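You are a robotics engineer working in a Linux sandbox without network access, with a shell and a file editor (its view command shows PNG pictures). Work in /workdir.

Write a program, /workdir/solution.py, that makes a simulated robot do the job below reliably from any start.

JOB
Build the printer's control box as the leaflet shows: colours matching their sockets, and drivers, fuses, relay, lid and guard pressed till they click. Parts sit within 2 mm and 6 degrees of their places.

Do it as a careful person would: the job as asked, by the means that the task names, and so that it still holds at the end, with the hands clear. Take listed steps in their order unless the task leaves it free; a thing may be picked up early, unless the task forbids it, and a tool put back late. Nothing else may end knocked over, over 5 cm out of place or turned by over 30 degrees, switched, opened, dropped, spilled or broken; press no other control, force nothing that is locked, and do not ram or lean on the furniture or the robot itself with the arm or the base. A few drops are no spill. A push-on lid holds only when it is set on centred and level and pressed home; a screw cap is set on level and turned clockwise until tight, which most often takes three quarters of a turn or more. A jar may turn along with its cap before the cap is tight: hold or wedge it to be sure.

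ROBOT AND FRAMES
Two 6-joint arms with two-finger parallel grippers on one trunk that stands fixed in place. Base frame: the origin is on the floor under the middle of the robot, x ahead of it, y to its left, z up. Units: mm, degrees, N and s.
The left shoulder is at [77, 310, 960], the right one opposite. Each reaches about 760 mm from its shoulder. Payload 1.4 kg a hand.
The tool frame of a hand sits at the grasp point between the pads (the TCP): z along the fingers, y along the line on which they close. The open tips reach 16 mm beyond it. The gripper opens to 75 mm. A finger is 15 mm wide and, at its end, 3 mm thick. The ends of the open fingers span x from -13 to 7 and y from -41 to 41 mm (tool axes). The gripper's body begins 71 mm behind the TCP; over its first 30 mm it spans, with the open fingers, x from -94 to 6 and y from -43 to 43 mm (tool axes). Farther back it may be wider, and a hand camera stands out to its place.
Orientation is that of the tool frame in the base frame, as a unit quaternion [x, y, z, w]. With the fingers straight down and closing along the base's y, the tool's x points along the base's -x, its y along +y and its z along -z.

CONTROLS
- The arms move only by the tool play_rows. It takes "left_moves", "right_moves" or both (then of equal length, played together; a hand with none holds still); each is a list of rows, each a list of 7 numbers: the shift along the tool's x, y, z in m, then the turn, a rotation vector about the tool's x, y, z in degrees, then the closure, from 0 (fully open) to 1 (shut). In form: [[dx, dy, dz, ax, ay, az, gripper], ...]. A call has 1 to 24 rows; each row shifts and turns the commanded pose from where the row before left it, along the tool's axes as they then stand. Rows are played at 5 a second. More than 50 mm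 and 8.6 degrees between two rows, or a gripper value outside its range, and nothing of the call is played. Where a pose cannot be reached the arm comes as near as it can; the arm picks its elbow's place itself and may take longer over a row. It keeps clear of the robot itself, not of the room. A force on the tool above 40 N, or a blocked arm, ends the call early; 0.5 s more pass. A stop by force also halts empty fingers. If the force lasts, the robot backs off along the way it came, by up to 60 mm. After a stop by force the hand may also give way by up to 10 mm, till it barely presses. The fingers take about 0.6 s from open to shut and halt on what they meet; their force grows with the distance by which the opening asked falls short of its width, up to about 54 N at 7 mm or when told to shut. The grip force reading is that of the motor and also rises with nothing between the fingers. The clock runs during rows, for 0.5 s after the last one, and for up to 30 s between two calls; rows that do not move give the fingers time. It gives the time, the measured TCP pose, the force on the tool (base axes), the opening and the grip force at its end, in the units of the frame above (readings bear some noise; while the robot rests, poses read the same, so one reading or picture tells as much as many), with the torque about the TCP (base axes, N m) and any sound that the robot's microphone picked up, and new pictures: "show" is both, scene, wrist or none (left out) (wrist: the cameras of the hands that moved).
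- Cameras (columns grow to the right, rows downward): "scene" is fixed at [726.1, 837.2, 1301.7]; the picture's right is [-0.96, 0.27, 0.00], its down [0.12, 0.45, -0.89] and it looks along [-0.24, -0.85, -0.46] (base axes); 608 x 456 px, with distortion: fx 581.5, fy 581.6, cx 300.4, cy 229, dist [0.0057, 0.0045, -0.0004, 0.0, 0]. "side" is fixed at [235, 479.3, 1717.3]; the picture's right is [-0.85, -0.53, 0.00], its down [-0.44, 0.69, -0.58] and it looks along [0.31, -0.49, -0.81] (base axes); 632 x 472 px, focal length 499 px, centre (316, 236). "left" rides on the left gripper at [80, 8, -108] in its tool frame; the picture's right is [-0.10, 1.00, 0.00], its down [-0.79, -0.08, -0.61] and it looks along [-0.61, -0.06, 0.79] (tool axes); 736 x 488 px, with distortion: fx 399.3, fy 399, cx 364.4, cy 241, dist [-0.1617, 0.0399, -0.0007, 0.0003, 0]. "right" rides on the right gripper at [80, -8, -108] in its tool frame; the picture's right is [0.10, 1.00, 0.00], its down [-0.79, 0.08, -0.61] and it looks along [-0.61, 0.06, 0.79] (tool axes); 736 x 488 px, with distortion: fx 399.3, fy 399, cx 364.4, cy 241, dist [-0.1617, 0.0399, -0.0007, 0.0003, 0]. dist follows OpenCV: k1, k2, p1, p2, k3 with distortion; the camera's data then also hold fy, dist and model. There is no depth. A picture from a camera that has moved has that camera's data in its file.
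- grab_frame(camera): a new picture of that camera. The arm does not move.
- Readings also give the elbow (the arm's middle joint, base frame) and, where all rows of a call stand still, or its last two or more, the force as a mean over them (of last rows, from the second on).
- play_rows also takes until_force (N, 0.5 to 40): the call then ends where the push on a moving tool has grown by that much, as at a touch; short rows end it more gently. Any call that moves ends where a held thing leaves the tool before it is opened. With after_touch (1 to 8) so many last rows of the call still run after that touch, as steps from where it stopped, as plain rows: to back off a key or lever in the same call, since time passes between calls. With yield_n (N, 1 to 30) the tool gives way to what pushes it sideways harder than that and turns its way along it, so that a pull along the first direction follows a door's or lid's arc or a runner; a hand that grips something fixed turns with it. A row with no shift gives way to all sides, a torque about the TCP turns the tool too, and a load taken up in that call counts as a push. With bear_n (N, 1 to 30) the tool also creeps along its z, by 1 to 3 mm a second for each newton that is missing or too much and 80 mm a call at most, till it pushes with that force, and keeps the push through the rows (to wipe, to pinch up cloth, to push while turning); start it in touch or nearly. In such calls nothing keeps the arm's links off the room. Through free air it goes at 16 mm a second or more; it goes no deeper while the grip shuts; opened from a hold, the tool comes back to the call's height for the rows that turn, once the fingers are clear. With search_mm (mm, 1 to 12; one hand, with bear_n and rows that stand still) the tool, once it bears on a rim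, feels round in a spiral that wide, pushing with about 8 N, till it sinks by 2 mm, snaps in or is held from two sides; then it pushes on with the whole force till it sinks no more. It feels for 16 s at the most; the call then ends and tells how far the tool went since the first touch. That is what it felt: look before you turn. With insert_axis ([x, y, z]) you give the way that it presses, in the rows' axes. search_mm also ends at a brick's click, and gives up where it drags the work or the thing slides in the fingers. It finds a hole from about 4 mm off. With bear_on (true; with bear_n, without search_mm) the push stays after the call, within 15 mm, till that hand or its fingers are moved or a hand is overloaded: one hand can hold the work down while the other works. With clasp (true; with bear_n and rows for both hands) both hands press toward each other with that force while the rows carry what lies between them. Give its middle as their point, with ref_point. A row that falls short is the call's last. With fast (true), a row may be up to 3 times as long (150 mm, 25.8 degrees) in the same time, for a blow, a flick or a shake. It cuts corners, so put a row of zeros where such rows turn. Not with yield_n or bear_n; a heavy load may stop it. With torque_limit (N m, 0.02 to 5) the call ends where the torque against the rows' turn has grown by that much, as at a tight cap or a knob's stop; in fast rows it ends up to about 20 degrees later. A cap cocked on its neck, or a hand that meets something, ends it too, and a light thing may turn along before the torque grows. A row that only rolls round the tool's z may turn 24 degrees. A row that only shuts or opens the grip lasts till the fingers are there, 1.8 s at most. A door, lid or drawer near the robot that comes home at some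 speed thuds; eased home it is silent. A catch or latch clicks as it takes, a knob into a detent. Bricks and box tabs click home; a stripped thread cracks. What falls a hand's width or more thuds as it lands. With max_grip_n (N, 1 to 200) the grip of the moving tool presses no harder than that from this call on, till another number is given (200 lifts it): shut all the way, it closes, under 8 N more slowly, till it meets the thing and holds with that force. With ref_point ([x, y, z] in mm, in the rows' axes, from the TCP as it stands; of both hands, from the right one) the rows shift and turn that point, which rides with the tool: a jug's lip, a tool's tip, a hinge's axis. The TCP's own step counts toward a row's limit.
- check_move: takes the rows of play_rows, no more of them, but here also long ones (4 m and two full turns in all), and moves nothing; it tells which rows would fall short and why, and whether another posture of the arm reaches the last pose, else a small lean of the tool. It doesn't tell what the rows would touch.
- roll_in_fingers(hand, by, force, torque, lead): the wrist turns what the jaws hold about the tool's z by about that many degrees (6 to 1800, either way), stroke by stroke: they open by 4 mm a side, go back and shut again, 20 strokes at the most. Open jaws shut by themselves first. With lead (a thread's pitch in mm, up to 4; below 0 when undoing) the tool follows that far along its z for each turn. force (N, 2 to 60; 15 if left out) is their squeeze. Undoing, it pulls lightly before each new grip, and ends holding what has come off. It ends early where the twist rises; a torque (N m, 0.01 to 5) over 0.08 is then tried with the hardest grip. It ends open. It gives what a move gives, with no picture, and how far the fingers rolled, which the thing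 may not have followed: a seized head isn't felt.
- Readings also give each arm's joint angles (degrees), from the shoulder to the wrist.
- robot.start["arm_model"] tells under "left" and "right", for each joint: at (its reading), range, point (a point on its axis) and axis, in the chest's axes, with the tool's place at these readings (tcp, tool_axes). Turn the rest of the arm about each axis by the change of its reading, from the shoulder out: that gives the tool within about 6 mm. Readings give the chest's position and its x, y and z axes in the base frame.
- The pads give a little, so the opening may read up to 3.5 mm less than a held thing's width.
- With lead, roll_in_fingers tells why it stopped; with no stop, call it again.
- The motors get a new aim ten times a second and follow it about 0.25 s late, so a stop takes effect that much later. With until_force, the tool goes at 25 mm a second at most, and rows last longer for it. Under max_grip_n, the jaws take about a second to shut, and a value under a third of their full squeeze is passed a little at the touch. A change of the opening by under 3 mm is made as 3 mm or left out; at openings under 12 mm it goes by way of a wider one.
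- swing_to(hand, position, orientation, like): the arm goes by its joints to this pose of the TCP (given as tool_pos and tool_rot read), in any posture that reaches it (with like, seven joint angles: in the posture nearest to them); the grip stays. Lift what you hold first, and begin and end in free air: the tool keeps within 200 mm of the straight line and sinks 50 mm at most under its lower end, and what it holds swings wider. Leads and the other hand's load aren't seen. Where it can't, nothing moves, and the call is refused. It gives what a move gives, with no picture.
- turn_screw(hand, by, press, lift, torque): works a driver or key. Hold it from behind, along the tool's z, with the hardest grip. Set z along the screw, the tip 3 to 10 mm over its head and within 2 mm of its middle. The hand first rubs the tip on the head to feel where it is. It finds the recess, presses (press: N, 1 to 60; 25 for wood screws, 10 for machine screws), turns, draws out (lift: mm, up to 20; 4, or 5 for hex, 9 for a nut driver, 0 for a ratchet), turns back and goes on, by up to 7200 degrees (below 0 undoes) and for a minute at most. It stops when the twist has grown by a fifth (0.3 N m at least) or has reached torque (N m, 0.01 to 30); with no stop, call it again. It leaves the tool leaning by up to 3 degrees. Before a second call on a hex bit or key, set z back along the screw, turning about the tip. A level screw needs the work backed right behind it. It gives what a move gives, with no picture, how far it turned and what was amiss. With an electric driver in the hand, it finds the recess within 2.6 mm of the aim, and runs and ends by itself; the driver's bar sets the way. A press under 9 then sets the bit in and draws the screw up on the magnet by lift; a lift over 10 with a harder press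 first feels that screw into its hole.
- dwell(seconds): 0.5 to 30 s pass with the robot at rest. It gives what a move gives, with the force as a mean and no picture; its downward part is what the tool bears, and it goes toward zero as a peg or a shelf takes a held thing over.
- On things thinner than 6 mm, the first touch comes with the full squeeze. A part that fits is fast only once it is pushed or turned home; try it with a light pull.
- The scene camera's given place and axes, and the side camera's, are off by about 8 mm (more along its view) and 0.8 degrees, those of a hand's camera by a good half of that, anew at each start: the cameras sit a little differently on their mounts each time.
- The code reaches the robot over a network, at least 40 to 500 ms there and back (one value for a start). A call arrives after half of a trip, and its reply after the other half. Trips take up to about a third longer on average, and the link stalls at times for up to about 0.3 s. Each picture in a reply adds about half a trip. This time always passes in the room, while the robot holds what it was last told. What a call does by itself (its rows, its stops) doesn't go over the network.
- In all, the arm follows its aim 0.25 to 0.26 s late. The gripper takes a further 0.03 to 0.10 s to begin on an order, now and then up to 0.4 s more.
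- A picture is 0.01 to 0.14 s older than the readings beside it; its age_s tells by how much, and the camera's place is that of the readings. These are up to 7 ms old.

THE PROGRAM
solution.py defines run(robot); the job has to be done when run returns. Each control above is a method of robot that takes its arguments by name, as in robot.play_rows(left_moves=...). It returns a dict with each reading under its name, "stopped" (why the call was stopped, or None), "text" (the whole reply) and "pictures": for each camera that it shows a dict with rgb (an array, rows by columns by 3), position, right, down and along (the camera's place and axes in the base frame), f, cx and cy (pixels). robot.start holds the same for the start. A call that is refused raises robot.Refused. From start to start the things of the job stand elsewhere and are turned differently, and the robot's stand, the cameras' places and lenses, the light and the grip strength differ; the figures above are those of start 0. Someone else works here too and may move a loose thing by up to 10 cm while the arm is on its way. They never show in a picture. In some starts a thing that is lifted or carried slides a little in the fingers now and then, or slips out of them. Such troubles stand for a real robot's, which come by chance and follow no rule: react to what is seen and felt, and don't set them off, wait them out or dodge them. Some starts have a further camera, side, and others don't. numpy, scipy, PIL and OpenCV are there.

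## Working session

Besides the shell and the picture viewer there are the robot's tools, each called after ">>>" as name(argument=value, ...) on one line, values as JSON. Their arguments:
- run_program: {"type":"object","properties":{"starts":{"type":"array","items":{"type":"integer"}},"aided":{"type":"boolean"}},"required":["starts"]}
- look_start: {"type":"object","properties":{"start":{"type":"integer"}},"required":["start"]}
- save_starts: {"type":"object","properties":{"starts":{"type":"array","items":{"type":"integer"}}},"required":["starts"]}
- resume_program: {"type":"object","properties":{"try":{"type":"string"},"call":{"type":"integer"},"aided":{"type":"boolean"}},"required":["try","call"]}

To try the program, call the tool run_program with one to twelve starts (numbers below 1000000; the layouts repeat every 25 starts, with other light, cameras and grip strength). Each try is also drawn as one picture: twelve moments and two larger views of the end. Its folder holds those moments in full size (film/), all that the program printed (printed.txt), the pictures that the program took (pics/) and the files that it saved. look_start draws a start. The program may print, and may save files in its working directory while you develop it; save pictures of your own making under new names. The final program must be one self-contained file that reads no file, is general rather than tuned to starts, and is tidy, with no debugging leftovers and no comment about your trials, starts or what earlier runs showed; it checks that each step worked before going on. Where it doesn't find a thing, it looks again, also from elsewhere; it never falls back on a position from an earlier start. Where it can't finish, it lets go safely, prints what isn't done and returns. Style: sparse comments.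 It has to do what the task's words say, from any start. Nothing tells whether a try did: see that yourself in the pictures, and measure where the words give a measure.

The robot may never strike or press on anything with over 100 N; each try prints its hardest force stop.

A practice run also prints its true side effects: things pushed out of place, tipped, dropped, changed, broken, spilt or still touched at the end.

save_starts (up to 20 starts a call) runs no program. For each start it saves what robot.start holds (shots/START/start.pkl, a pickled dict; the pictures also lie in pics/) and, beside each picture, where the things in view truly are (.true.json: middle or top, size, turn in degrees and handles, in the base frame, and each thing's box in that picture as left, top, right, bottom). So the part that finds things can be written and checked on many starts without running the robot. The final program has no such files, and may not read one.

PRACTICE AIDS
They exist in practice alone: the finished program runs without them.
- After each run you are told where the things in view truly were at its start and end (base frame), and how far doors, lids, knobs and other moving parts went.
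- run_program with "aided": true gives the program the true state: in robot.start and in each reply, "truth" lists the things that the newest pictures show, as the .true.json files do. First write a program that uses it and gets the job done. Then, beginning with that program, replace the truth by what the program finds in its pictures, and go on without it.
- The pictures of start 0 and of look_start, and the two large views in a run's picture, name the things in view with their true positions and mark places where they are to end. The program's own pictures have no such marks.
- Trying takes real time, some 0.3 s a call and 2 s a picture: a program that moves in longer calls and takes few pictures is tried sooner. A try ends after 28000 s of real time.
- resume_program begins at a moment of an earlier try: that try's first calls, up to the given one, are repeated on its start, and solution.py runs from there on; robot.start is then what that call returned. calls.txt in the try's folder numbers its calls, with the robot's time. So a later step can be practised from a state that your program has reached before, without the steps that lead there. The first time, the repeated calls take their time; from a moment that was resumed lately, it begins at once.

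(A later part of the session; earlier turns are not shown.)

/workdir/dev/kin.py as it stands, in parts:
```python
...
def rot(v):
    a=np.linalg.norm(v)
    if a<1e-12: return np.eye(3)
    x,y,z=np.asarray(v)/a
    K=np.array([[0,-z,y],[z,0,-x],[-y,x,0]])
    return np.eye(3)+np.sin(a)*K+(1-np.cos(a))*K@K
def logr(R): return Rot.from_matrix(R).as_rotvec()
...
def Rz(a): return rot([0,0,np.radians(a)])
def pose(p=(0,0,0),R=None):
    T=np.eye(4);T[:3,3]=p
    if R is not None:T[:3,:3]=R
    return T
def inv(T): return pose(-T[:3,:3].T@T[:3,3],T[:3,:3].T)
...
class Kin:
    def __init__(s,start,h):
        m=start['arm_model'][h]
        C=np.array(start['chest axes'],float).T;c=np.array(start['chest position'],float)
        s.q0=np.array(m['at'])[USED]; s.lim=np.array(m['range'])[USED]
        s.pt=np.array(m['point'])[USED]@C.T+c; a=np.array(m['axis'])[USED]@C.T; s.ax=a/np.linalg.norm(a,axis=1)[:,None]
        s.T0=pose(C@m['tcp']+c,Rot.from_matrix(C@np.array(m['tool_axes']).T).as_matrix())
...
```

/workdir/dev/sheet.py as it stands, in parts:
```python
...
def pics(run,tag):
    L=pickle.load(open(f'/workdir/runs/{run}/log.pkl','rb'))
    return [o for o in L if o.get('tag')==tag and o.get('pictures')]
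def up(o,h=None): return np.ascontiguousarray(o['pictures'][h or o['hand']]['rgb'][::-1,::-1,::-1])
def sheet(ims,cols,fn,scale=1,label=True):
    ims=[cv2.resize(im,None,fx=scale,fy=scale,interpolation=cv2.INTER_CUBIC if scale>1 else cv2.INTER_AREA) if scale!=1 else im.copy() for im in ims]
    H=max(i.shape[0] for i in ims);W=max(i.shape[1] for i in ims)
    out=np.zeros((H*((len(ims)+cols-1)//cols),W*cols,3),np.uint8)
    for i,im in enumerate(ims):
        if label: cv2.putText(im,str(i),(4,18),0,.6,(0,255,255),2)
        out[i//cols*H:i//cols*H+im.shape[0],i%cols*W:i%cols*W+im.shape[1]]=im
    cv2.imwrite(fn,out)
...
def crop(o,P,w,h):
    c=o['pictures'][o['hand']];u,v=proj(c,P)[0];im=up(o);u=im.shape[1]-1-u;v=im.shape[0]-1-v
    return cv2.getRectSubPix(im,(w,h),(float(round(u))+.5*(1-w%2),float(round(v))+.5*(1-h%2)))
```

View /workdir/v/a.png

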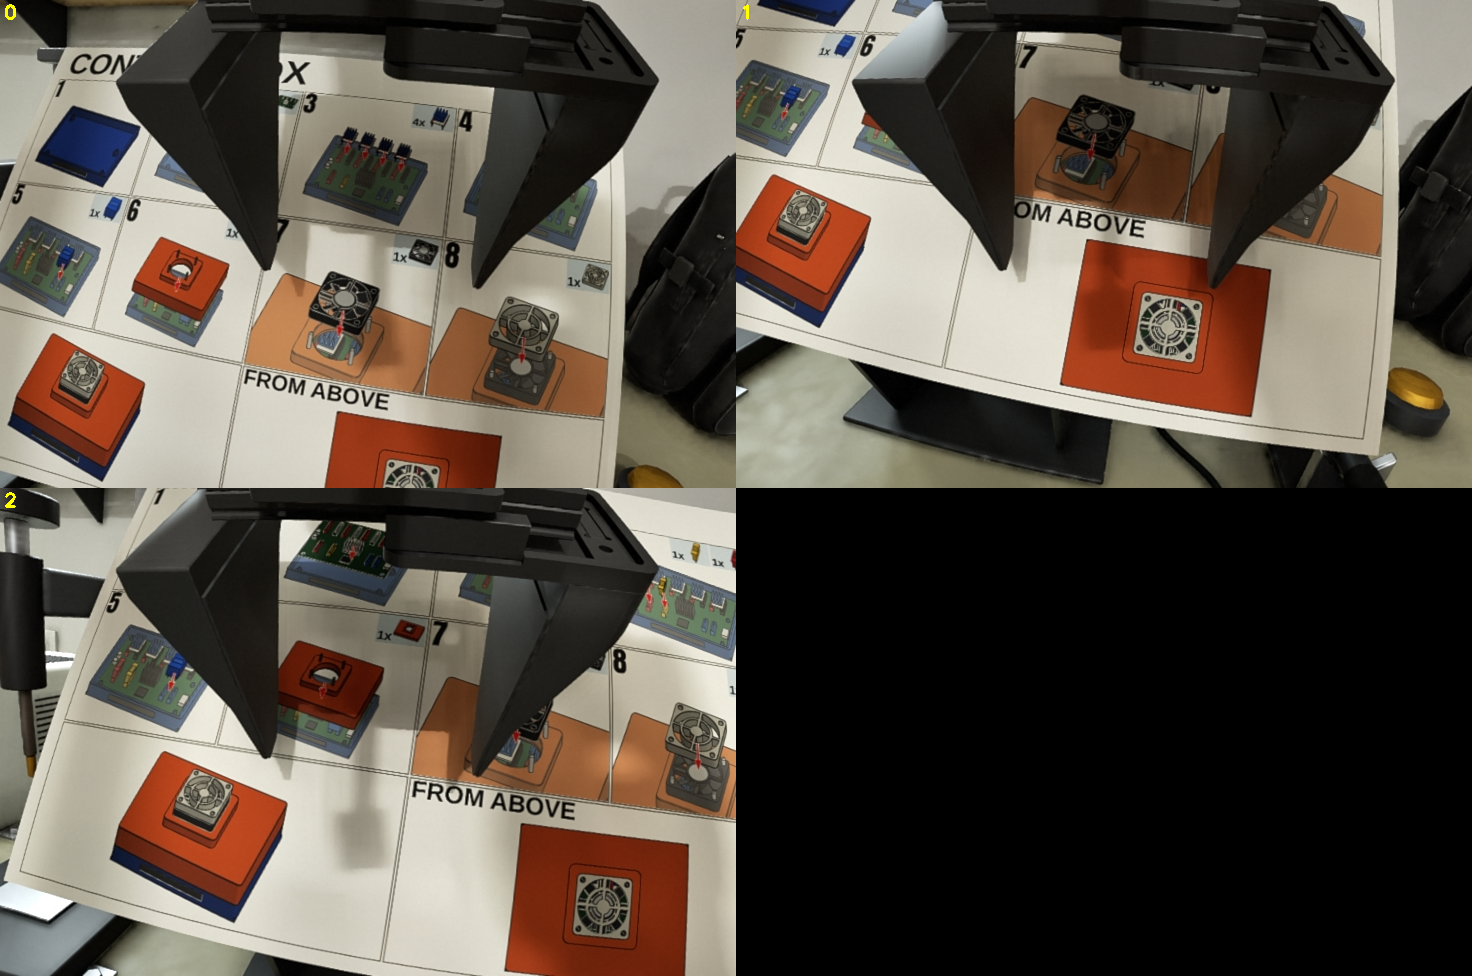

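View /workdir/v/b.png

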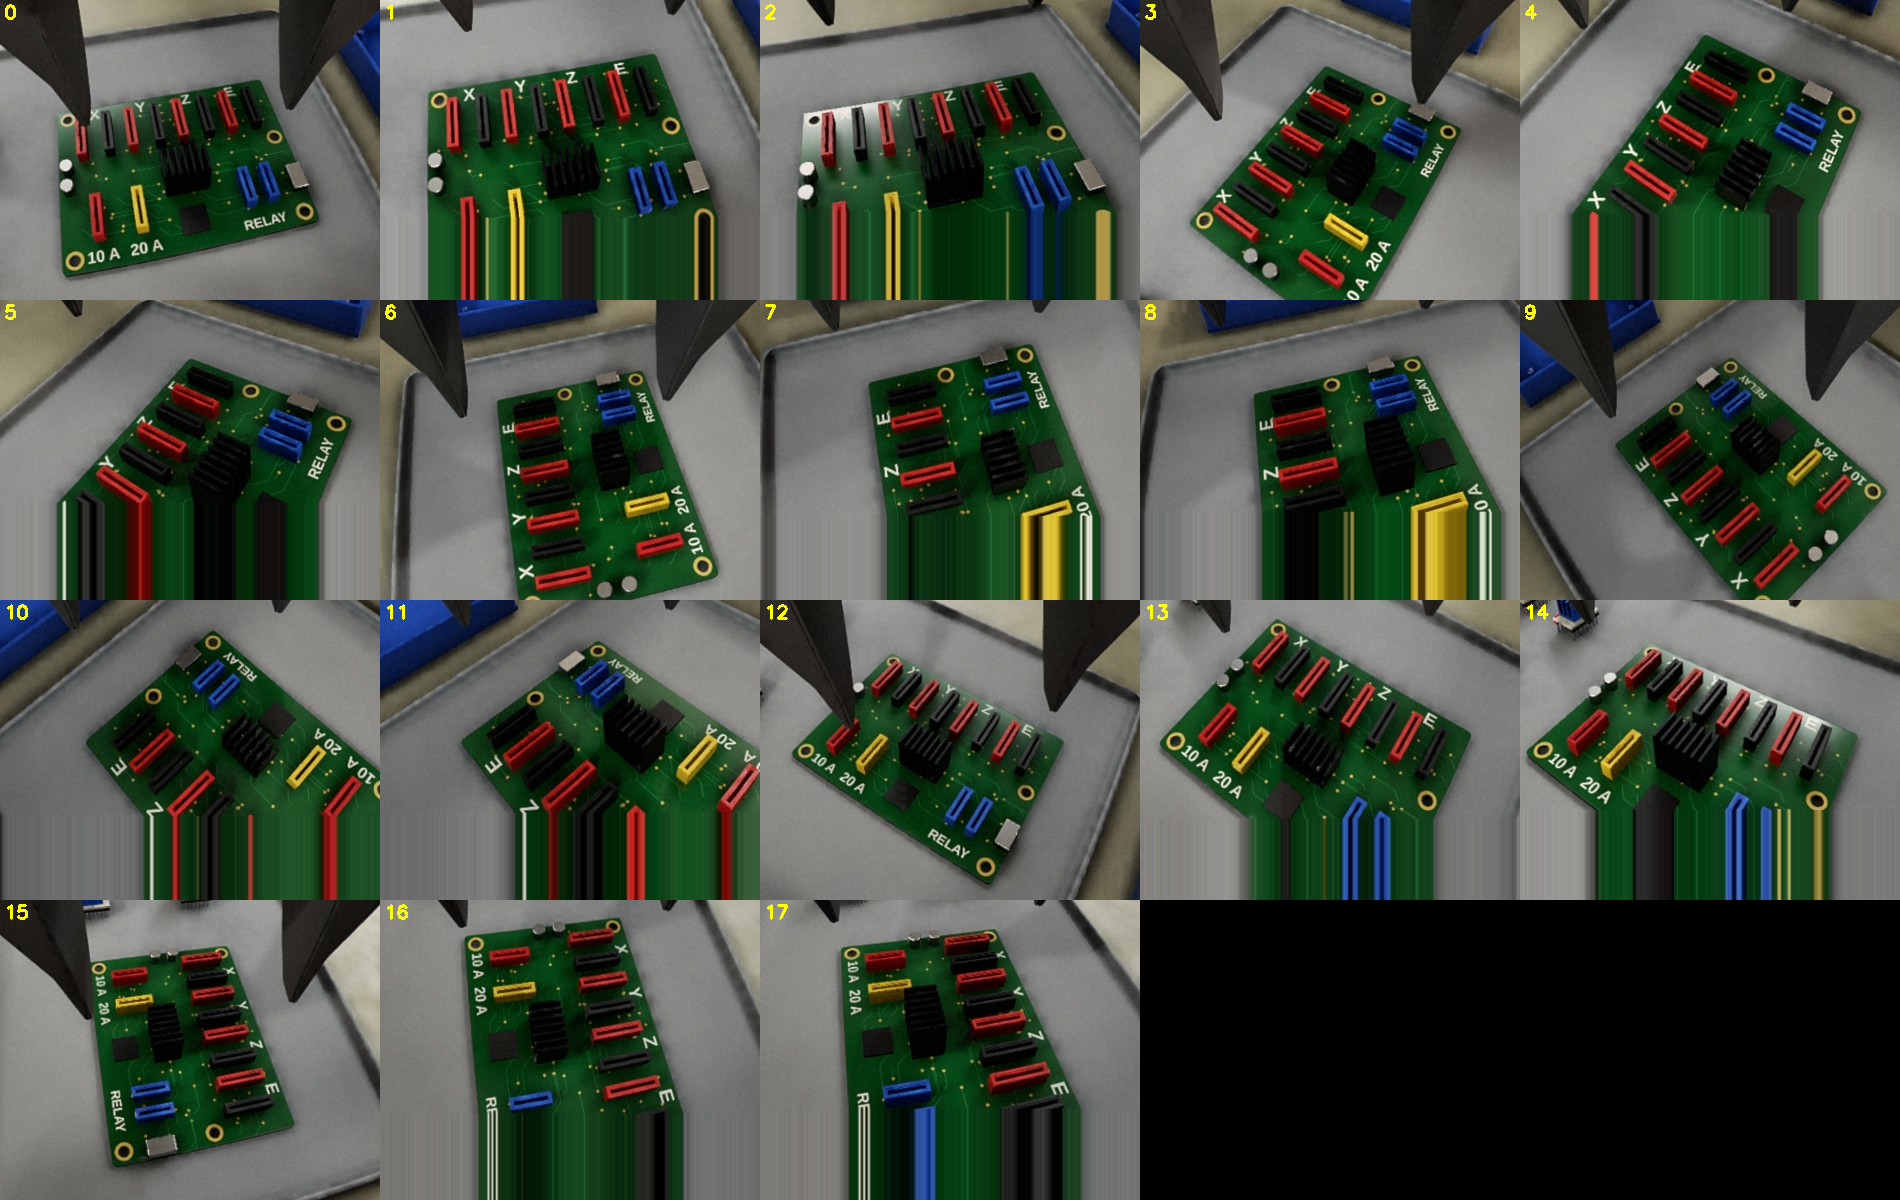

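```bash
cd /workdir; python3 -c "
import sys;sys.path.insert(0,'dev')
from sheet import *
P=pics('004_start6','case');print(len(P))
sheet([crop(o,[411,-39,760],460,330) for o in P[:8]],4,'v/a.png')
P=pics('004_start6','lid');print(len(P))
sheet([crop(o,[384,-217,790],460,330) for o in P[:8]],4,'v/b.png')
ims=[crop(o,[361,-335,760],200,150) for o in pics('004_start6','guard')[:4]]+[crop(o,[334,-430,760],200,150) for o in pics('004_start6','fan')[:4]]+[crop(o,[483,-507,760],200,150) for o in pics('004_start6','relay')]
sheet(ims,5,'v/c.png',1.9)
"
```

```text
9
10
```

View /workdir/v/a.png

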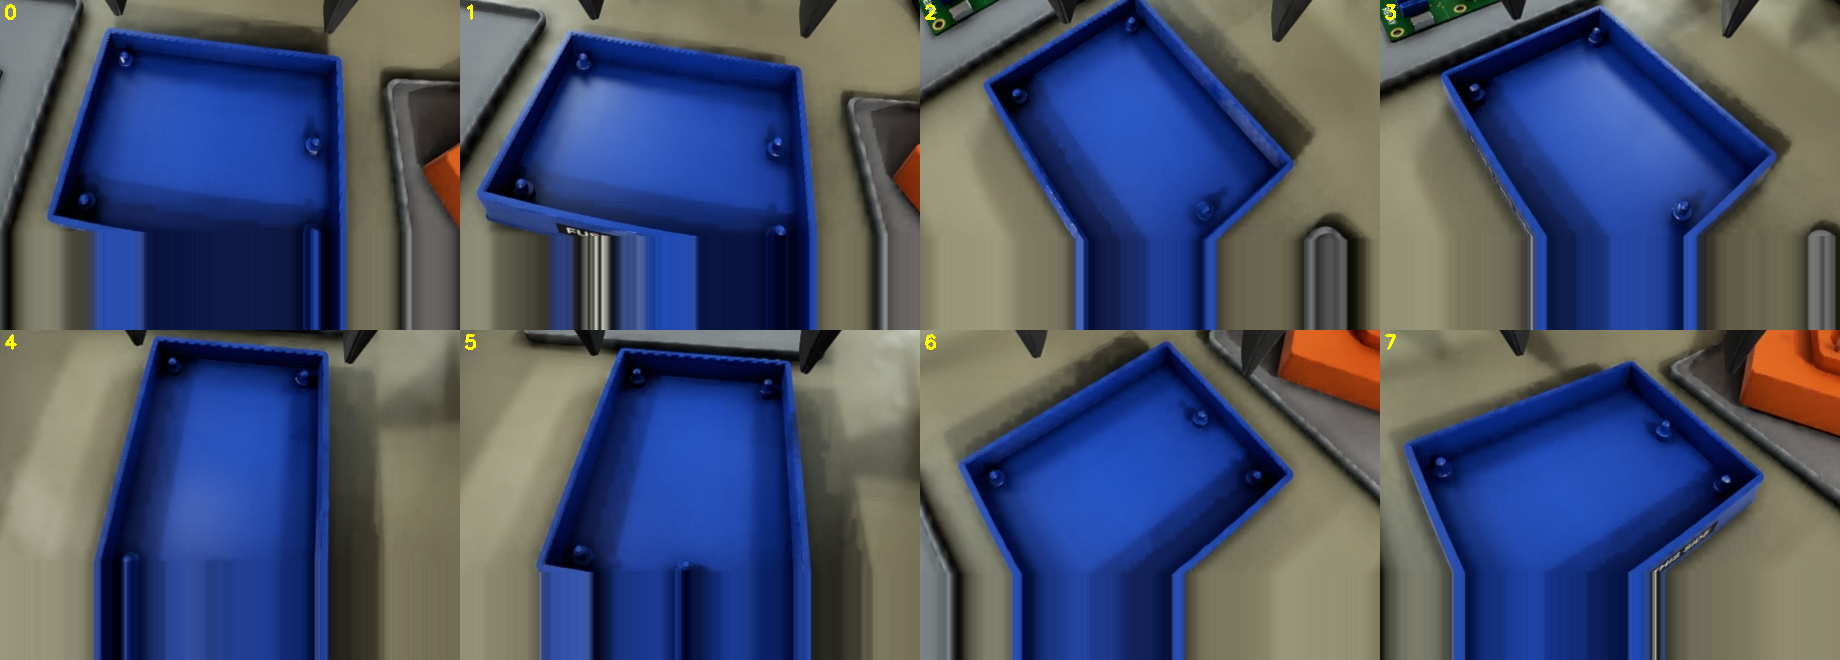

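View /workdir/v/b.png

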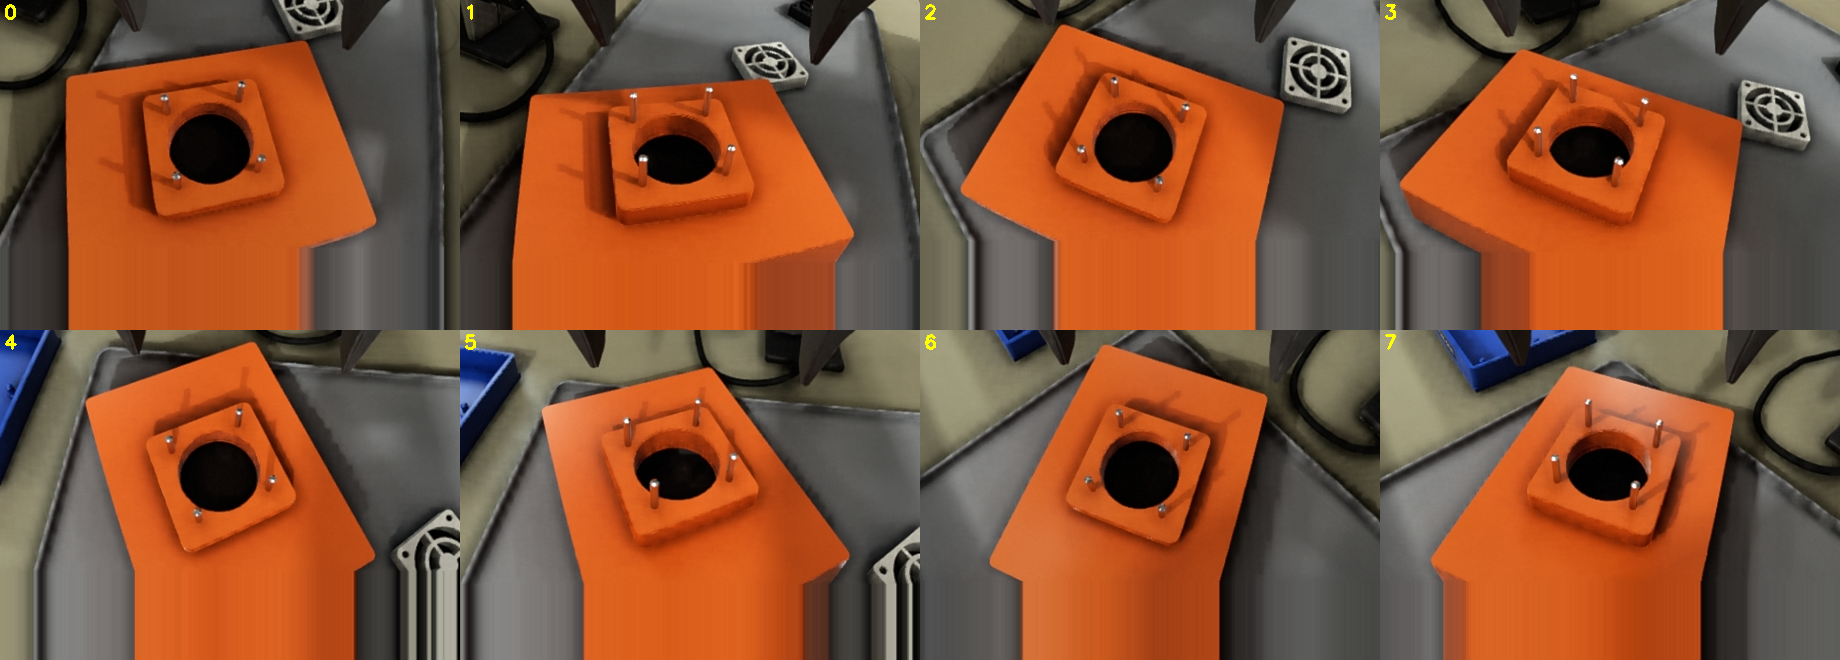

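View /workdir/v/c.png

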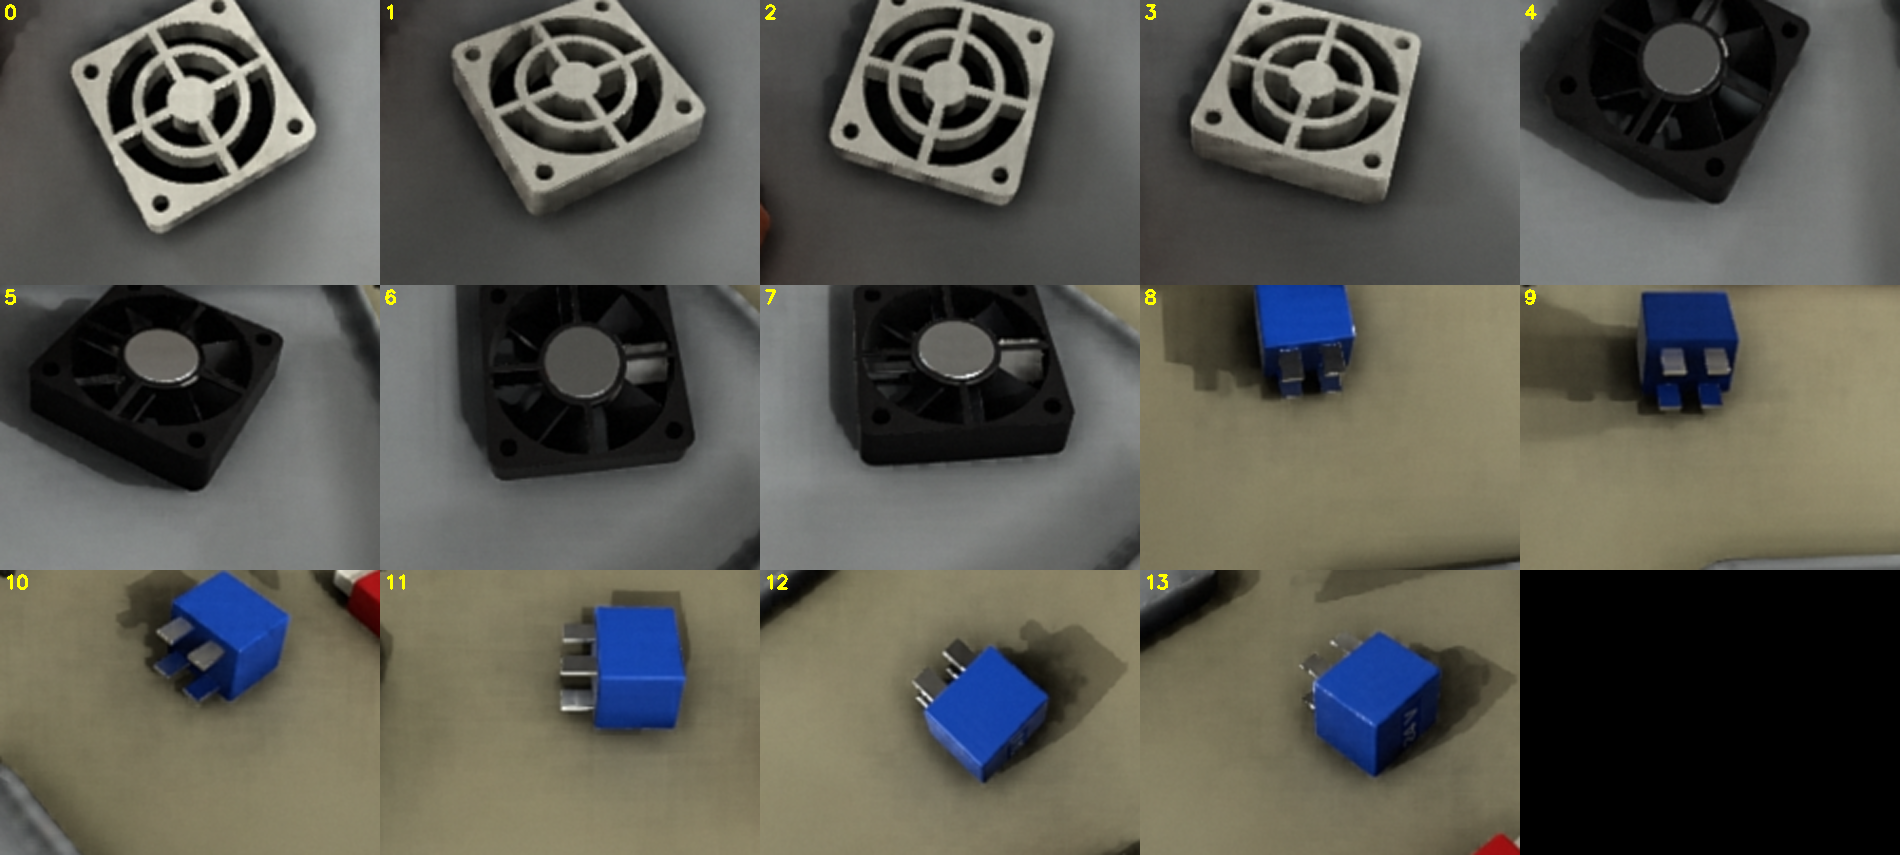

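```bash
cd /workdir; python3 -c "
import sys;sys.path.insert(0,'dev')
from sheet import *
P=pics('004_start6','drv');print(len(P))
sheet([crop(o,[347,271,765],120,120) for o in P]+[crop(o,[412,274,765],120,120) for o in P[:5]]+[crop(o,[345,319,765],120,120) for o in P[1::2]]+[crop(o,[410,321,765],120,120) for o in P[1::2]][:4],6,'v/a.png',2.6)
P=pics('004_start6','fing');print(len(P),[o['left_grip_width'] for o in P])
sheet([up(o)[:330,40:680] for o in P],3,'v/b.png')
"
```

```text
10
6 [74.9, 59.8, 45.1, 30.1, 15.0, 0.0]
```

View /workdir/v/a.png

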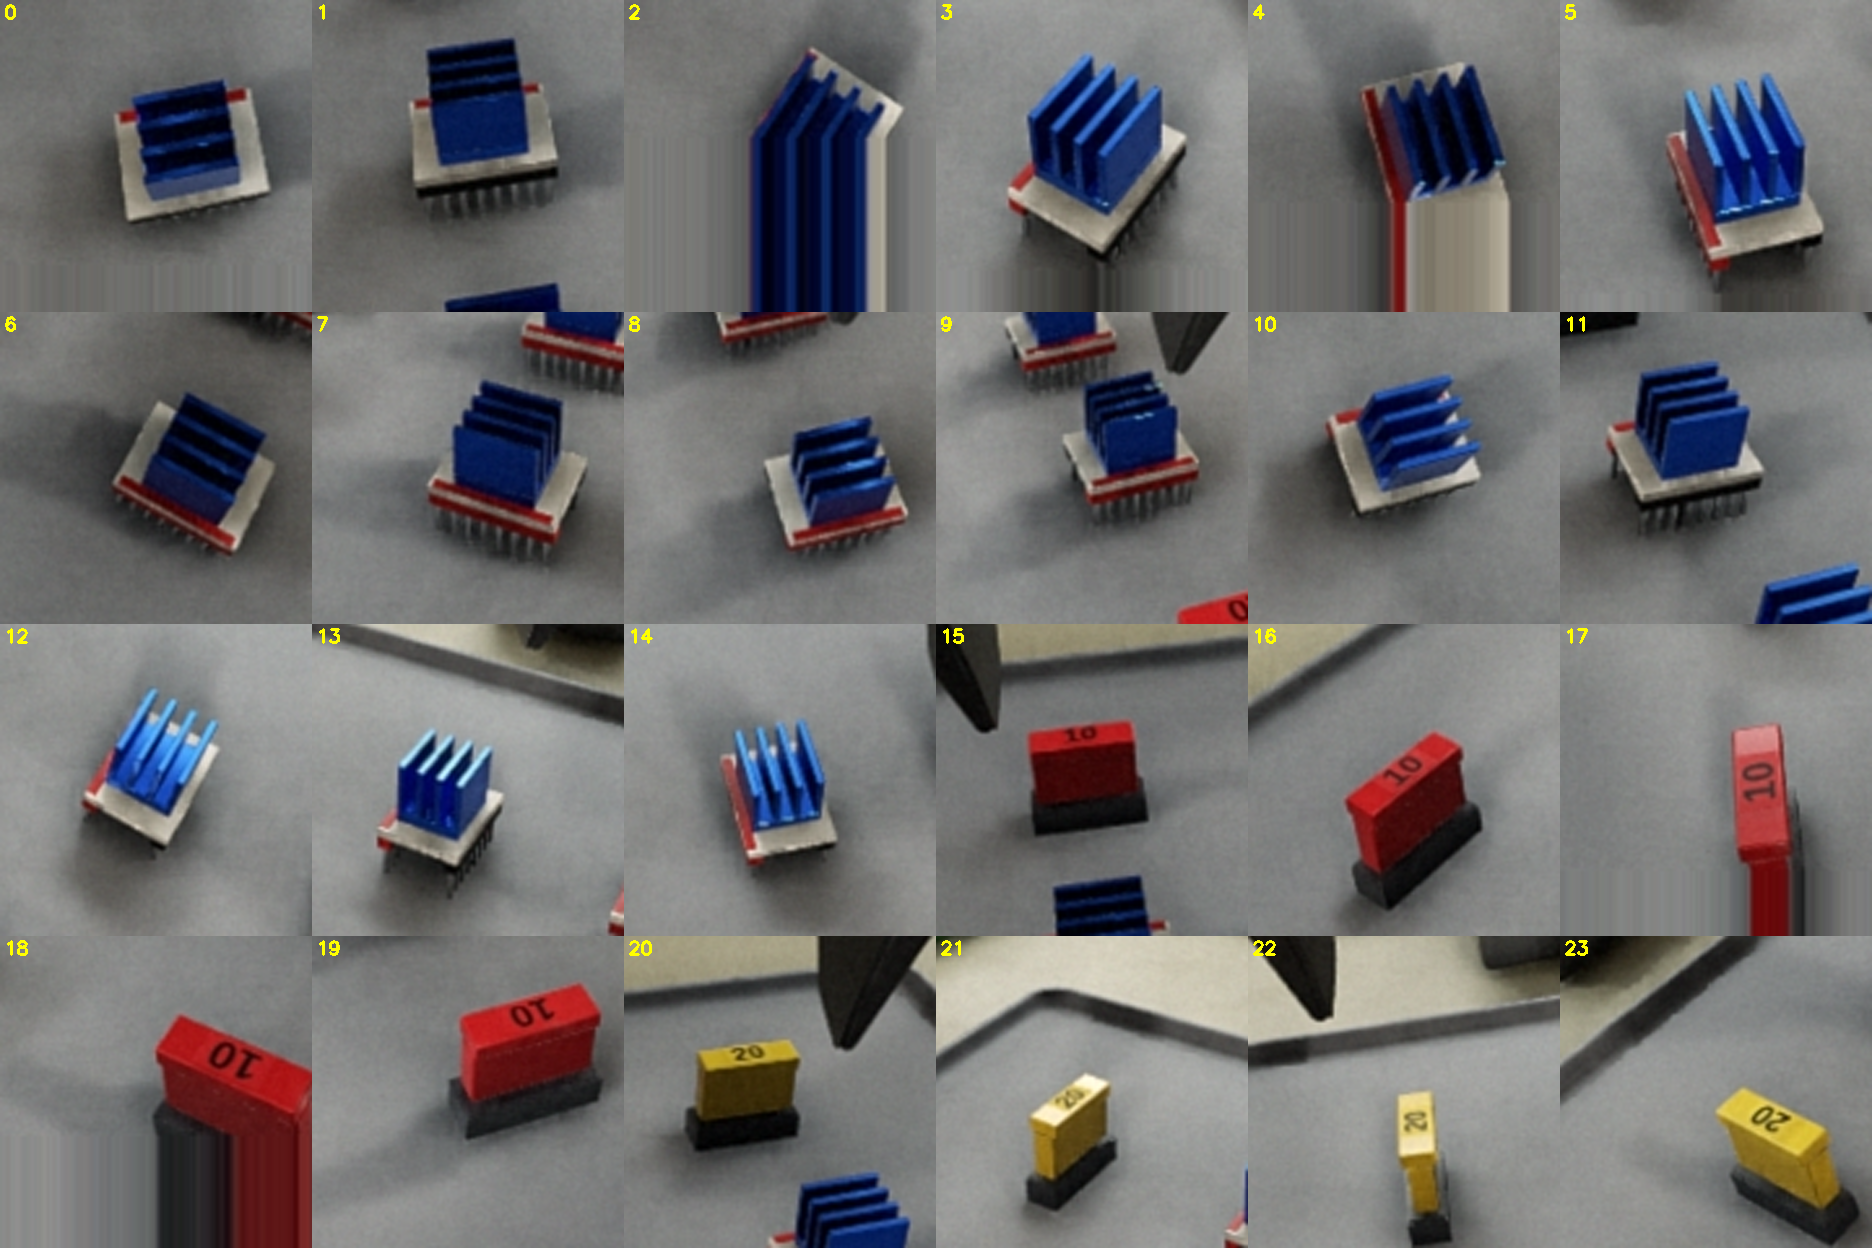

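View /workdir/v/b.png

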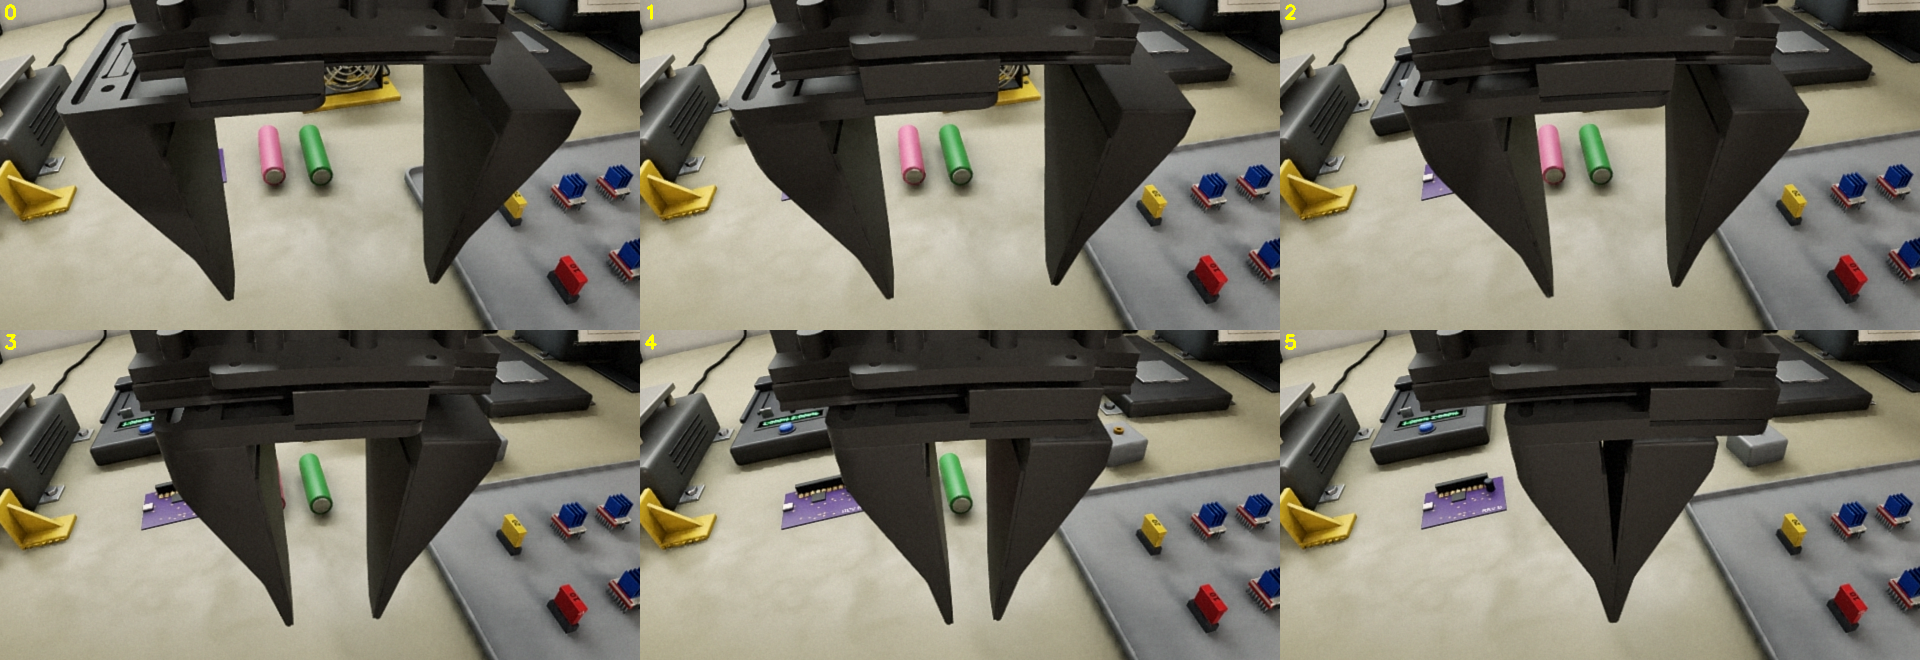

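```bash
cd /workdir; cat > dev/vis.py <<'E'
import cv2
import numpy as np
from kin import *

def xf(T,P): return np.asarray(P,float)@T[:3,:3].T+T[:3,3]
def twist(v): return pose(v[:3],rot(v[3:]))
def untwist(T): return np.r_[T[:3,3],logr(T[:3,:3])]

class View:
    """A picture with its distortion taken out."""
    maps={}
    def __init__(s,pic):
        h,w=pic['rgb'].shape[:2]
        s.f=f=float(pic['f']); d=np.array(pic.get('dist',np.zeros(5)),float)
        pad=(64,32) if d[0]<-.05 else (0,0)
        s.c=np.array([pic['cx']+pad[0],pic['cy']+pad[1]],float); s.size=(w+2*pad[0],h+2*pad[1])
        key=(f,pic['cx'],pic['cy'],w,h,*d)
        if key not in s.maps:
            K=np.array([[f,0,pic['cx']-.5],[0,pic.get('fy',f),pic['cy']-.5],[0,0,1]]);N=np.array([[f,0,s.c[0]],[0,f,s.c[1]],[0,0,1]])
            mx,my=cv2.initUndistortRectifyMap(K,d,None,N,s.size,cv2.CV_32FC1)
            s.maps[key]=mx,my,(mx>2)&(mx<w-3)&(my>2)&(my<h-3)
        mx,my,ok=s.maps[key]
        s.ok=ok.copy()
        s.im=cv2.remap(pic['rgb'].astype(np.float32),mx,my,cv2.INTER_CUBIC,borderMode=cv2.BORDER_REPLICATE)
        s.soft=cv2.GaussianBlur(s.im,(0,0),.6)
        R=np.c_[pic['right'],pic['down'],pic['along']]
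        s.given=pose(pic['position'],Rot.from_matrix(R).as_matrix())
    def px(s,P): return P[...,:2]/np.maximum(P[...,2:],1)*s.f+s.c
    def ray(s,uv):
        uv=(np.asarray(uv,float)-s.c)/s.f
        return np.concatenate([uv,np.ones(uv.shape[:-1]+(1,))],-1)
    def at(s,uv,im=None):
        uv=uv.astype(np.float32)
        return cv2.remap(s.soft if im is None else im,uv[...,0],uv[...,1],cv2.INTER_CUBIC,borderMode=cv2.BORDER_REPLICATE)
    def free(s,uv):
        i=np.rint(uv).astype(int)
        return s.ok[np.clip(i[...,1],0,s.size[1]-1),np.clip(i[...,0],0,s.size[0]-1)]&(i>=0).all(-1)&(i<s.size).all(-1)

GREY=(115,115,110)
def rect(x,y,a,b,r=0):
    c=np.array([[1,1],[-1,1],[-1,-1],[1,-1]])
    if not r: return c*[a/2,b/2]+[x,y]
    return np.array([(c[i]*[a/2-r,b/2-r])+[x+r*np.cos(t),y+r*np.sin(t)] for i in range(4) for t in np.radians(90*i+np.array([0,45,90]))])
def disc(x,y,r,n=12):
    t=np.arange(n)*2*np.pi/n
    return np.c_[np.cos(t),np.sin(t)]*r*2/(1+np.cos(np.pi/n))+[x,y]

class Model:
    """Convex prisms (outline, z0, z1, colour[, weight]); an equal z0 and z1 makes a flat mark."""
    def __init__(s,prisms,step=1.5):
        s.prisms=prisms
        pts,tan,own,na,nb,smooth,wt=[],[],[],[],[],[],[]
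        s.planes=[];s.cols=[];s.corners=[]
        for k,(poly,z0,z1,col,*w) in enumerate(prisms):
            w=w[0] if w else 1.
            flat=z1==z0
            if flat: z0,z1=z0-.01,z1+.002*(k+1)**.5
            e=np.roll(poly,-1,0)-poly;L=np.linalg.norm(e,axis=1);e=e/L[:,None]
            n=np.c_[e[:,1],-e[:,0],0*L]
            N=np.vstack([n,[0,0,1],[0,0,-1]])
            s.planes.append((N,np.r_[(n[:,:2]*poly).sum(1),z1,-z0]));s.cols.append(col)
            s.corners.append(np.vstack([np.c_[poly,0*L+z0],np.c_[poly,0*L+z1]]))
            def line(a,b,n1,n2,sm):
                l=np.linalg.norm(b-a);m=max(1,int(round(l/step)))
                for t in (np.arange(m)+.5)/m:
                    pts.append(a+(b-a)*t);tan.append((b-a)/l);own.append(k);na.append(n1);nb.append(n2);smooth.append(sm);wt.append(w*min(1,l/m/step))
            if not w: continue
            for i in range(len(poly)):
                a,b=poly[i],poly[(i+1)%len(poly)]
                line(np.r_[a,z1],np.r_[b,z1],n[i],N[-2],False)
                if not flat:
                    line(np.r_[a,z0],np.r_[b,z0],n[i],N[-1],False)
                    if z1-z0>1.2: line(np.r_[a,z0],np.r_[a,z1],n[i],n[i-1],n[i]@n[i-1]>.5)
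        s.P,s.t,s.own,s.na,s.nb,s.smooth,s.w=map(np.array,(pts,tan,own,na,nb,smooth,wt))
        s.cols=np.array(s.cols+[GREY],float)
        s.mid=np.array([c.mean(0) for c in s.corners]);s.rad=np.array([np.linalg.norm(c-c.mean(0),axis=1).max() for c in s.corners])
        s.hull=np.vstack(s.corners);s.centre=(s.hull.min(0)+s.hull.max(0))/2
    def cast(s,o,D):
        """First hits of unit rays from o: range, prism and face normal."""
        t=np.full(len(D),1e9);who=np.full(len(D),-1);nrm=np.zeros((len(D),3))
        m=s.mid-o
        near=(D@m.T)**2>(m*m).sum(1)-s.rad**2
        for k,(N,d) in enumerate(s.planes):
            i=np.flatnonzero(near[:,k])
            if not len(i): continue
            den=D[i]@N.T;den[den==0]=1e-12
            tt=(d-N@o)/den
            tin=np.where(den<0,tt,-1e9);f=tin.argmax(1);t0=tin[np.arange(len(i)),f]
            hit=(t0<np.where(den>0,tt,1e9).min(1))&(t0<t[i])&(t0>0)
            j=i[hit];t[j]=t0[hit];who[j]=k;nrm[j]=N[f[hit]]
        return t,who,nrm
    def edges(s,view,T,others=()):
        """The edge points that show with the model at T in the camera's frame."""
        o=inv(T)[:3,3];V=s.P-o;dist=np.linalg.norm(V,axis=1)
        fa,fb=(V*s.na).sum(1)<0,(V*s.nb).sum(1)<0
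        C=xf(T,s.P)
        i=np.flatnonzero(np.where(s.smooth,fa!=fb,fa|fb)&(C[:,2]>20)&view.free(view.px(C)))
        V,dist=V[i],dist[i]
        side=np.cross(V,s.t[i]);fore=np.linalg.norm(side,axis=1)/dist;side/=(fore*dist+1e-9)[:,None]
        D=np.vstack([V+side*.2,V-side*.2]);D/=np.linalg.norm(D,axis=1)[:,None]
        t,who,nrm=s.cast(o,D);col=s.cols[who]
        for m,To in others:
            A=inv(To)@T
            t2,w2,n2=m.cast(xf(A,o),D@A[:3,:3].T);b=t2<t
            t[b]=t2[b];who[b]=-2;col[b]=m.cols[w2[b]]
        n=len(i);t=t.reshape(2,n)-dist;who=who.reshape(2,n);col=col.reshape(2,n,3);nrm=nrm.reshape(2,n,3)
        mine=(who==s.own[i])
        same=(col[0]==col[1]).all(1)&(who>=0).all(0)
        ok=(mine&(np.abs(t)<2.5)).any(0)&~(~mine&(t<-1)).any(0)&(fore>.3)
        ok&=~(same&((nrm[0]*nrm[1]).sum(1)>.9)&(np.abs(t[0]-t[1])<2.5))
        i=i[ok];uv=view.px(C[i]);d=view.px(xf(T,s.P[i]+side[ok]*.1))-uv;a=view.px(xf(T,s.P[i]+s.t[i]*.1))-uv
        nn=np.c_[-a[:,1],a[:,0]];nn*=(np.sign((nn*d).sum(1))/np.linalg.norm(nn,axis=1))[:,None]
        return dict(i=i,P=s.P[i],uv=uv,n=nn,step=(col[0]-col[1])[ok],w=(s.w[i]*fore[ok])*np.where(same[ok],.5,1),known=(who[:,ok]!=-1).all(0))

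def response(g,E):
    """How well colour gradients g (points, samples, 3) suit the points' colour steps."""
    step=E['step'];lum=step.mean(1);chroma=step-lum[:,None];cn=np.linalg.norm(chroma,axis=1)
    gl=g.mean(2);mag=np.linalg.norm(g,axis=2)
    along=np.einsum('nsc,nc->ns',g,chroma/(cn[:,None]+1e-6))
    coloured=(cn>35)[:,None];bright=((np.abs(lum)>45)&E['known'])[:,None]
    r=np.where(coloured,np.minimum(mag,np.maximum(along,0)*2.5),np.where(bright,np.maximum(gl*np.sign(lum)[:,None],0)*1.7,mag))
    return r

def find_edges(view,E,reach):
    h=.5;s=np.arange(-reach-1.5,reach+1.6,h)
    prof=view.at(E['uv'][:,None]+E['n'][:,None]*s[None,:,None])
    r=response(prof[:,2:]-prof[:,:-2],E);s=s[1:-1]
    m=r[:,1:-1];peak=(m>=r[:,:-2])&(m>r[:,2:])
    q=np.where(peak,m/(m+15)*np.exp(-.5*(s[1:-1]/(.7*reach))**2),0)
    j=q.argmax(1);k=np.arange(len(j));a,b,c=r[k,j],r[k,j+1],r[k,j+2]
    off=s[j+1]+h*np.clip(.5*(a-c)/np.minimum(a-2*b+c,-1e-6),-.5,.5)
    return off,np.where(q[k,j]>0,b*b/(b*b+64),0)

def jac(view,T,P,n,c):
    """Edge shift in px for a twist of the model about c, in the model's axes."""
    C=xf(T,P)
    g=(np.c_[n,-(n*C[:,:2]).sum(1)/C[:,2]]*(view.f/C[:,2:]))@T[:3,:3]
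    return np.c_[g,np.cross(P-c,g)]

def fit(view,model,T,prior,others=(),reach=(5,3,2,1.5),T0=None):
    """Refine pose T; prior is the information of the twist about T0. Gives pose, information and score."""
    T0=T if T0 is None else T0
    H=np.zeros((6,6));score=0
    for r in reach:
        E=model.edges(view,T,others)
        if len(E['i'])<12: return T,np.zeros((6,6)),0.,None
        off,w=find_edges(view,E,r);goal=E['uv']+E['n']*off[:,None]
        for it in range(4):
            res=((goal-view.px(xf(T,E['P'])))*E['n']).sum(1)
            sg=r*(.6,.4,.3,.3)[it]
            ww=E['w']*w/(1+(res/sg)**2)**2
            J=jac(view,T,E['P'],E['n'],np.zeros(3))
            H=(J*ww[:,None]).T@J/1.
            T=T@twist(np.linalg.solve(H+prior,J.T@(ww*res)-prior@untwist(inv(T0)@T)))
        res=((goal-view.px(xf(T,E['P'])))*E['n']).sum(1)
        score=(E['w']*w*np.exp(-.5*(res/.6)**2)).sum()/E['w'].sum()
    E.update(res=res,ww=ww,goal=goal)
    return T,H,score,E

def sweep(view,model,T,span,others=(),most=250,scale=1):
    """Best sideways shift of the model within span px: score and pose."""
    E=model.edges(view,T,others)
    if len(E['i'])<12: return 0.,T
    pick=np.linspace(0,len(E['i'])-1,min(most,len(E['i']))).astype(int);E={k:v[pick] for k,v in E.items()}
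    key=('grad',scale)
    if key not in view.__dict__.setdefault('cache',{}):
        im=cv2.GaussianBlur(view.im,(0,0),.9*scale)
        m=view.ok[...,None]*np.float32(scale*.5)
        view.cache[key]=[np.pad(cv2.Sobel(im,-1,*a,ksize=1)*m,((150,150),(150,150),(0,0))) for a in((1,0),(0,1))]
    gx,gy=view.cache[key]
    st=max(1,int(scale));o=np.arange(-(span//st),span//st+1)*st
    uv=np.rint(E['uv']).astype(int)+150
    X=uv[:,0,None,None]+o[None,None,:];Y=uv[:,1,None,None]+o[None,:,None]
    a,b=gx[Y,X].reshape(len(uv),-1,3),gy[Y,X].reshape(len(uv),-1,3)
    n=E['n'].astype(np.float32)[:,:,None,None]
    r=response(a*n[:,0]+b*n[:,1],E);across=np.linalg.norm(b*n[:,0]-a*n[:,1],axis=2)
    r=np.maximum(r-across,0)
    S=E['w']@(r/(r+6))/E['w'].sum()
    j=S.argmax();shift=np.array([o[j%len(o)],o[j//len(o)]],float)
    c=xf(T,E['P'].mean(0));a,b=c/np.linalg.norm(c),view.ray(view.px(c)+shift);b/=np.linalg.norm(b)
    return S[j],pose(R=rot(np.cross(a,b)))@T

def draw(view,items,scale=3,box=None,margin=15):
    im=view.im[...,::-1].clip(0,255).astype(np.uint8)
    Es=[m.edges(view,T,[o for o in items if o[1] is not T]) for m,T in items]
    if box is None:
        uv=np.vstack([E['uv'] for E in Es]+[np.zeros((0,2))])
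        if not len(uv): uv=np.array([[0,0],view.size])
        box=np.r_[np.maximum(uv.min(0)-margin,0),uv.max(0)+margin].astype(int)
    im=cv2.resize(im[box[1]:box[3],box[0]:box[2]],None,fx=scale,fy=scale,interpolation=cv2.INTER_CUBIC)
    for E,c in zip(Es,[(0,255,255),(255,0,255),(255,255,0),(255,255,255)]*5):
        for p in (E['uv']-box[:2]+.5)*scale-.5: cv2.circle(im,tuple(np.rint(p*16).astype(int)),10,c,-1,cv2.LINE_AA,4)
    return np.ascontiguousarray(im[::-1,::-1])
def ortho(view,T,x0,x1,y0,y1,z,k=8):
    X,Y=np.meshgrid(np.arange(x0,x1,1/k),np.arange(y1,y0,-1/k))
    uv=view.px(xf(T,np.dstack([X,Y,0*X+z])))
    return view.at(uv,view.im),view.free(uv)
def info(mm,deg): return np.diag(1/np.r_[np.ones(3)*mm,np.ones(3)*np.radians(deg)]**2)
E
cat > dev/t1.py <<'E'
import sys,time;sys.path.insert(0,'/workdir/dev')
from vis import *;from sheet import *
np.set_printoptions(precision=2,suppress=True,linewidth=170)
GREEN=(20,85,35)
B=Model([(rect(0,0,110,82,3),0,1.6,GREEN)],2)
P=pics('004_start6','board');W=pose([387,133,754],Rz(-88))
out=[];Ts=[]
for o in P:
    v=View(o['pictures']['left']);T=inv(v.given)@W
    t=time.time();s,T1=sweep(v,B,T,40,scale=2);t1=time.time()
    T2,H,sc,E=fit(v,B,T1,info(20,5),reach=(12,8,5,3,2,1.5))
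    print(s,sc,untwist(inv(T)@T2)*[1,1,1,57,57,57],t1-t,time.time()-t1)
    out.append(draw(v,[(B,T2)],1));Ts.append(T2)
sheet(out,5,'v/a.png')
pickle.dump(Ts,open('v/boardT.pkl','wb'))
E
python3 dev/t1.py
```

```text
0.35637766463681686 0.6634780880911151 [-6.32 -1.8  -5.37 -4.5   1.14  4.41] 0.09040379524230957 0.01504826545715332
0.39293239151740117 0.7128497169736514 [-3.91 -1.4  -2.92 -4.48  0.96  4.56] 0.03750109672546387 0.011677265167236328
0.23028896336641597 0.4319918543065729 [-2.9  -0.93 -7.89 -3.06  0.64  4.52] 0.032141685485839844 0.011011362075805664
0.3522296963907989 0.7869168481243204 [-5.24 -6.03 -6.43 -4.82  0.65  4.08] 0.061003923416137695 0.01436924934387207
0.30576276177428485 0.7545930409269074 [-3.54 -8.01 -3.88 -5.42  0.43  4.02] 0.03497767448425293 0.010408401489257812
0.31876870109784905 0.714440084213104 [-3.39 -6.52 -8.82 -5.76 -0.73  3.55] 0.04090714454650879 0.010808706283569336
0.28981675165405346 0.7673770304845083 [-8.92 -9.74 -8.89 -4.81  0.72  4.04] 0.05297088623046875 0.01309967041015625
0.31111860785922657 0.6187474673803912 [-16.07 -13.18  -2.4    5.55   2.18   3.91] 0.033617258071899414 0.013518333435058594
0.2607936809587308 0.7373256381933991 [ -6.26 -13.55  -8.7   -6.33   0.88   3.83] 0.04059004783630371 0.010536432266235352
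0.2607048158681567 0.7402676537782111 [-12.22 -11.93 -11.17  -4.87   0.98   4.05] 0.055678367614746094 0.013808012008666992
0.19277002317755523 0.7244307168304099 [-16.17 -12.93 -10.79  -5.41   2.57   3.88] 0.031015872955322266 0.010489940643310547
0.1656539056630369 0.6889831864827177 [-11.75 -16.28  -7.73  -6.13   1.32   4.17] 0.0374448299407959 0.012711048126220703
0.2573934357153919 0.5770367474679174 [-11.28   0.02  -7.54  -4.28   0.8    4.62] 0.05667877197265625 0.017589807510375977
0.3801882571834813 0.7401391413935746 [-6.94  1.65 -5.22 -4.68  0.3   4.41] 0.03560781478881836 0.0125885009765625
0.2707760358506843 0.5018582530778164 [-10.09   3.04  -7.63  -3.13  -0.46   3.6 ] 0.03538155555725098 0.013443470001220703
0.2373344774083304 0.5397422602301032 [18.92  0.42 -7.33 -9.73  0.13  4.59] 0.05076909065246582 0.01222372055053711
0.34506737102762985 0.7659280550208181 [-11.99  -0.13 -10.24  -5.     0.17   4.38] 0.030857324600219727 0.011466503143310547
0.36933402205302723 0.4905146954628573 [-3.68 -4.65  6.47 -2.58  0.31  3.88] 0.031456947326660156 0.012032032012939453
```

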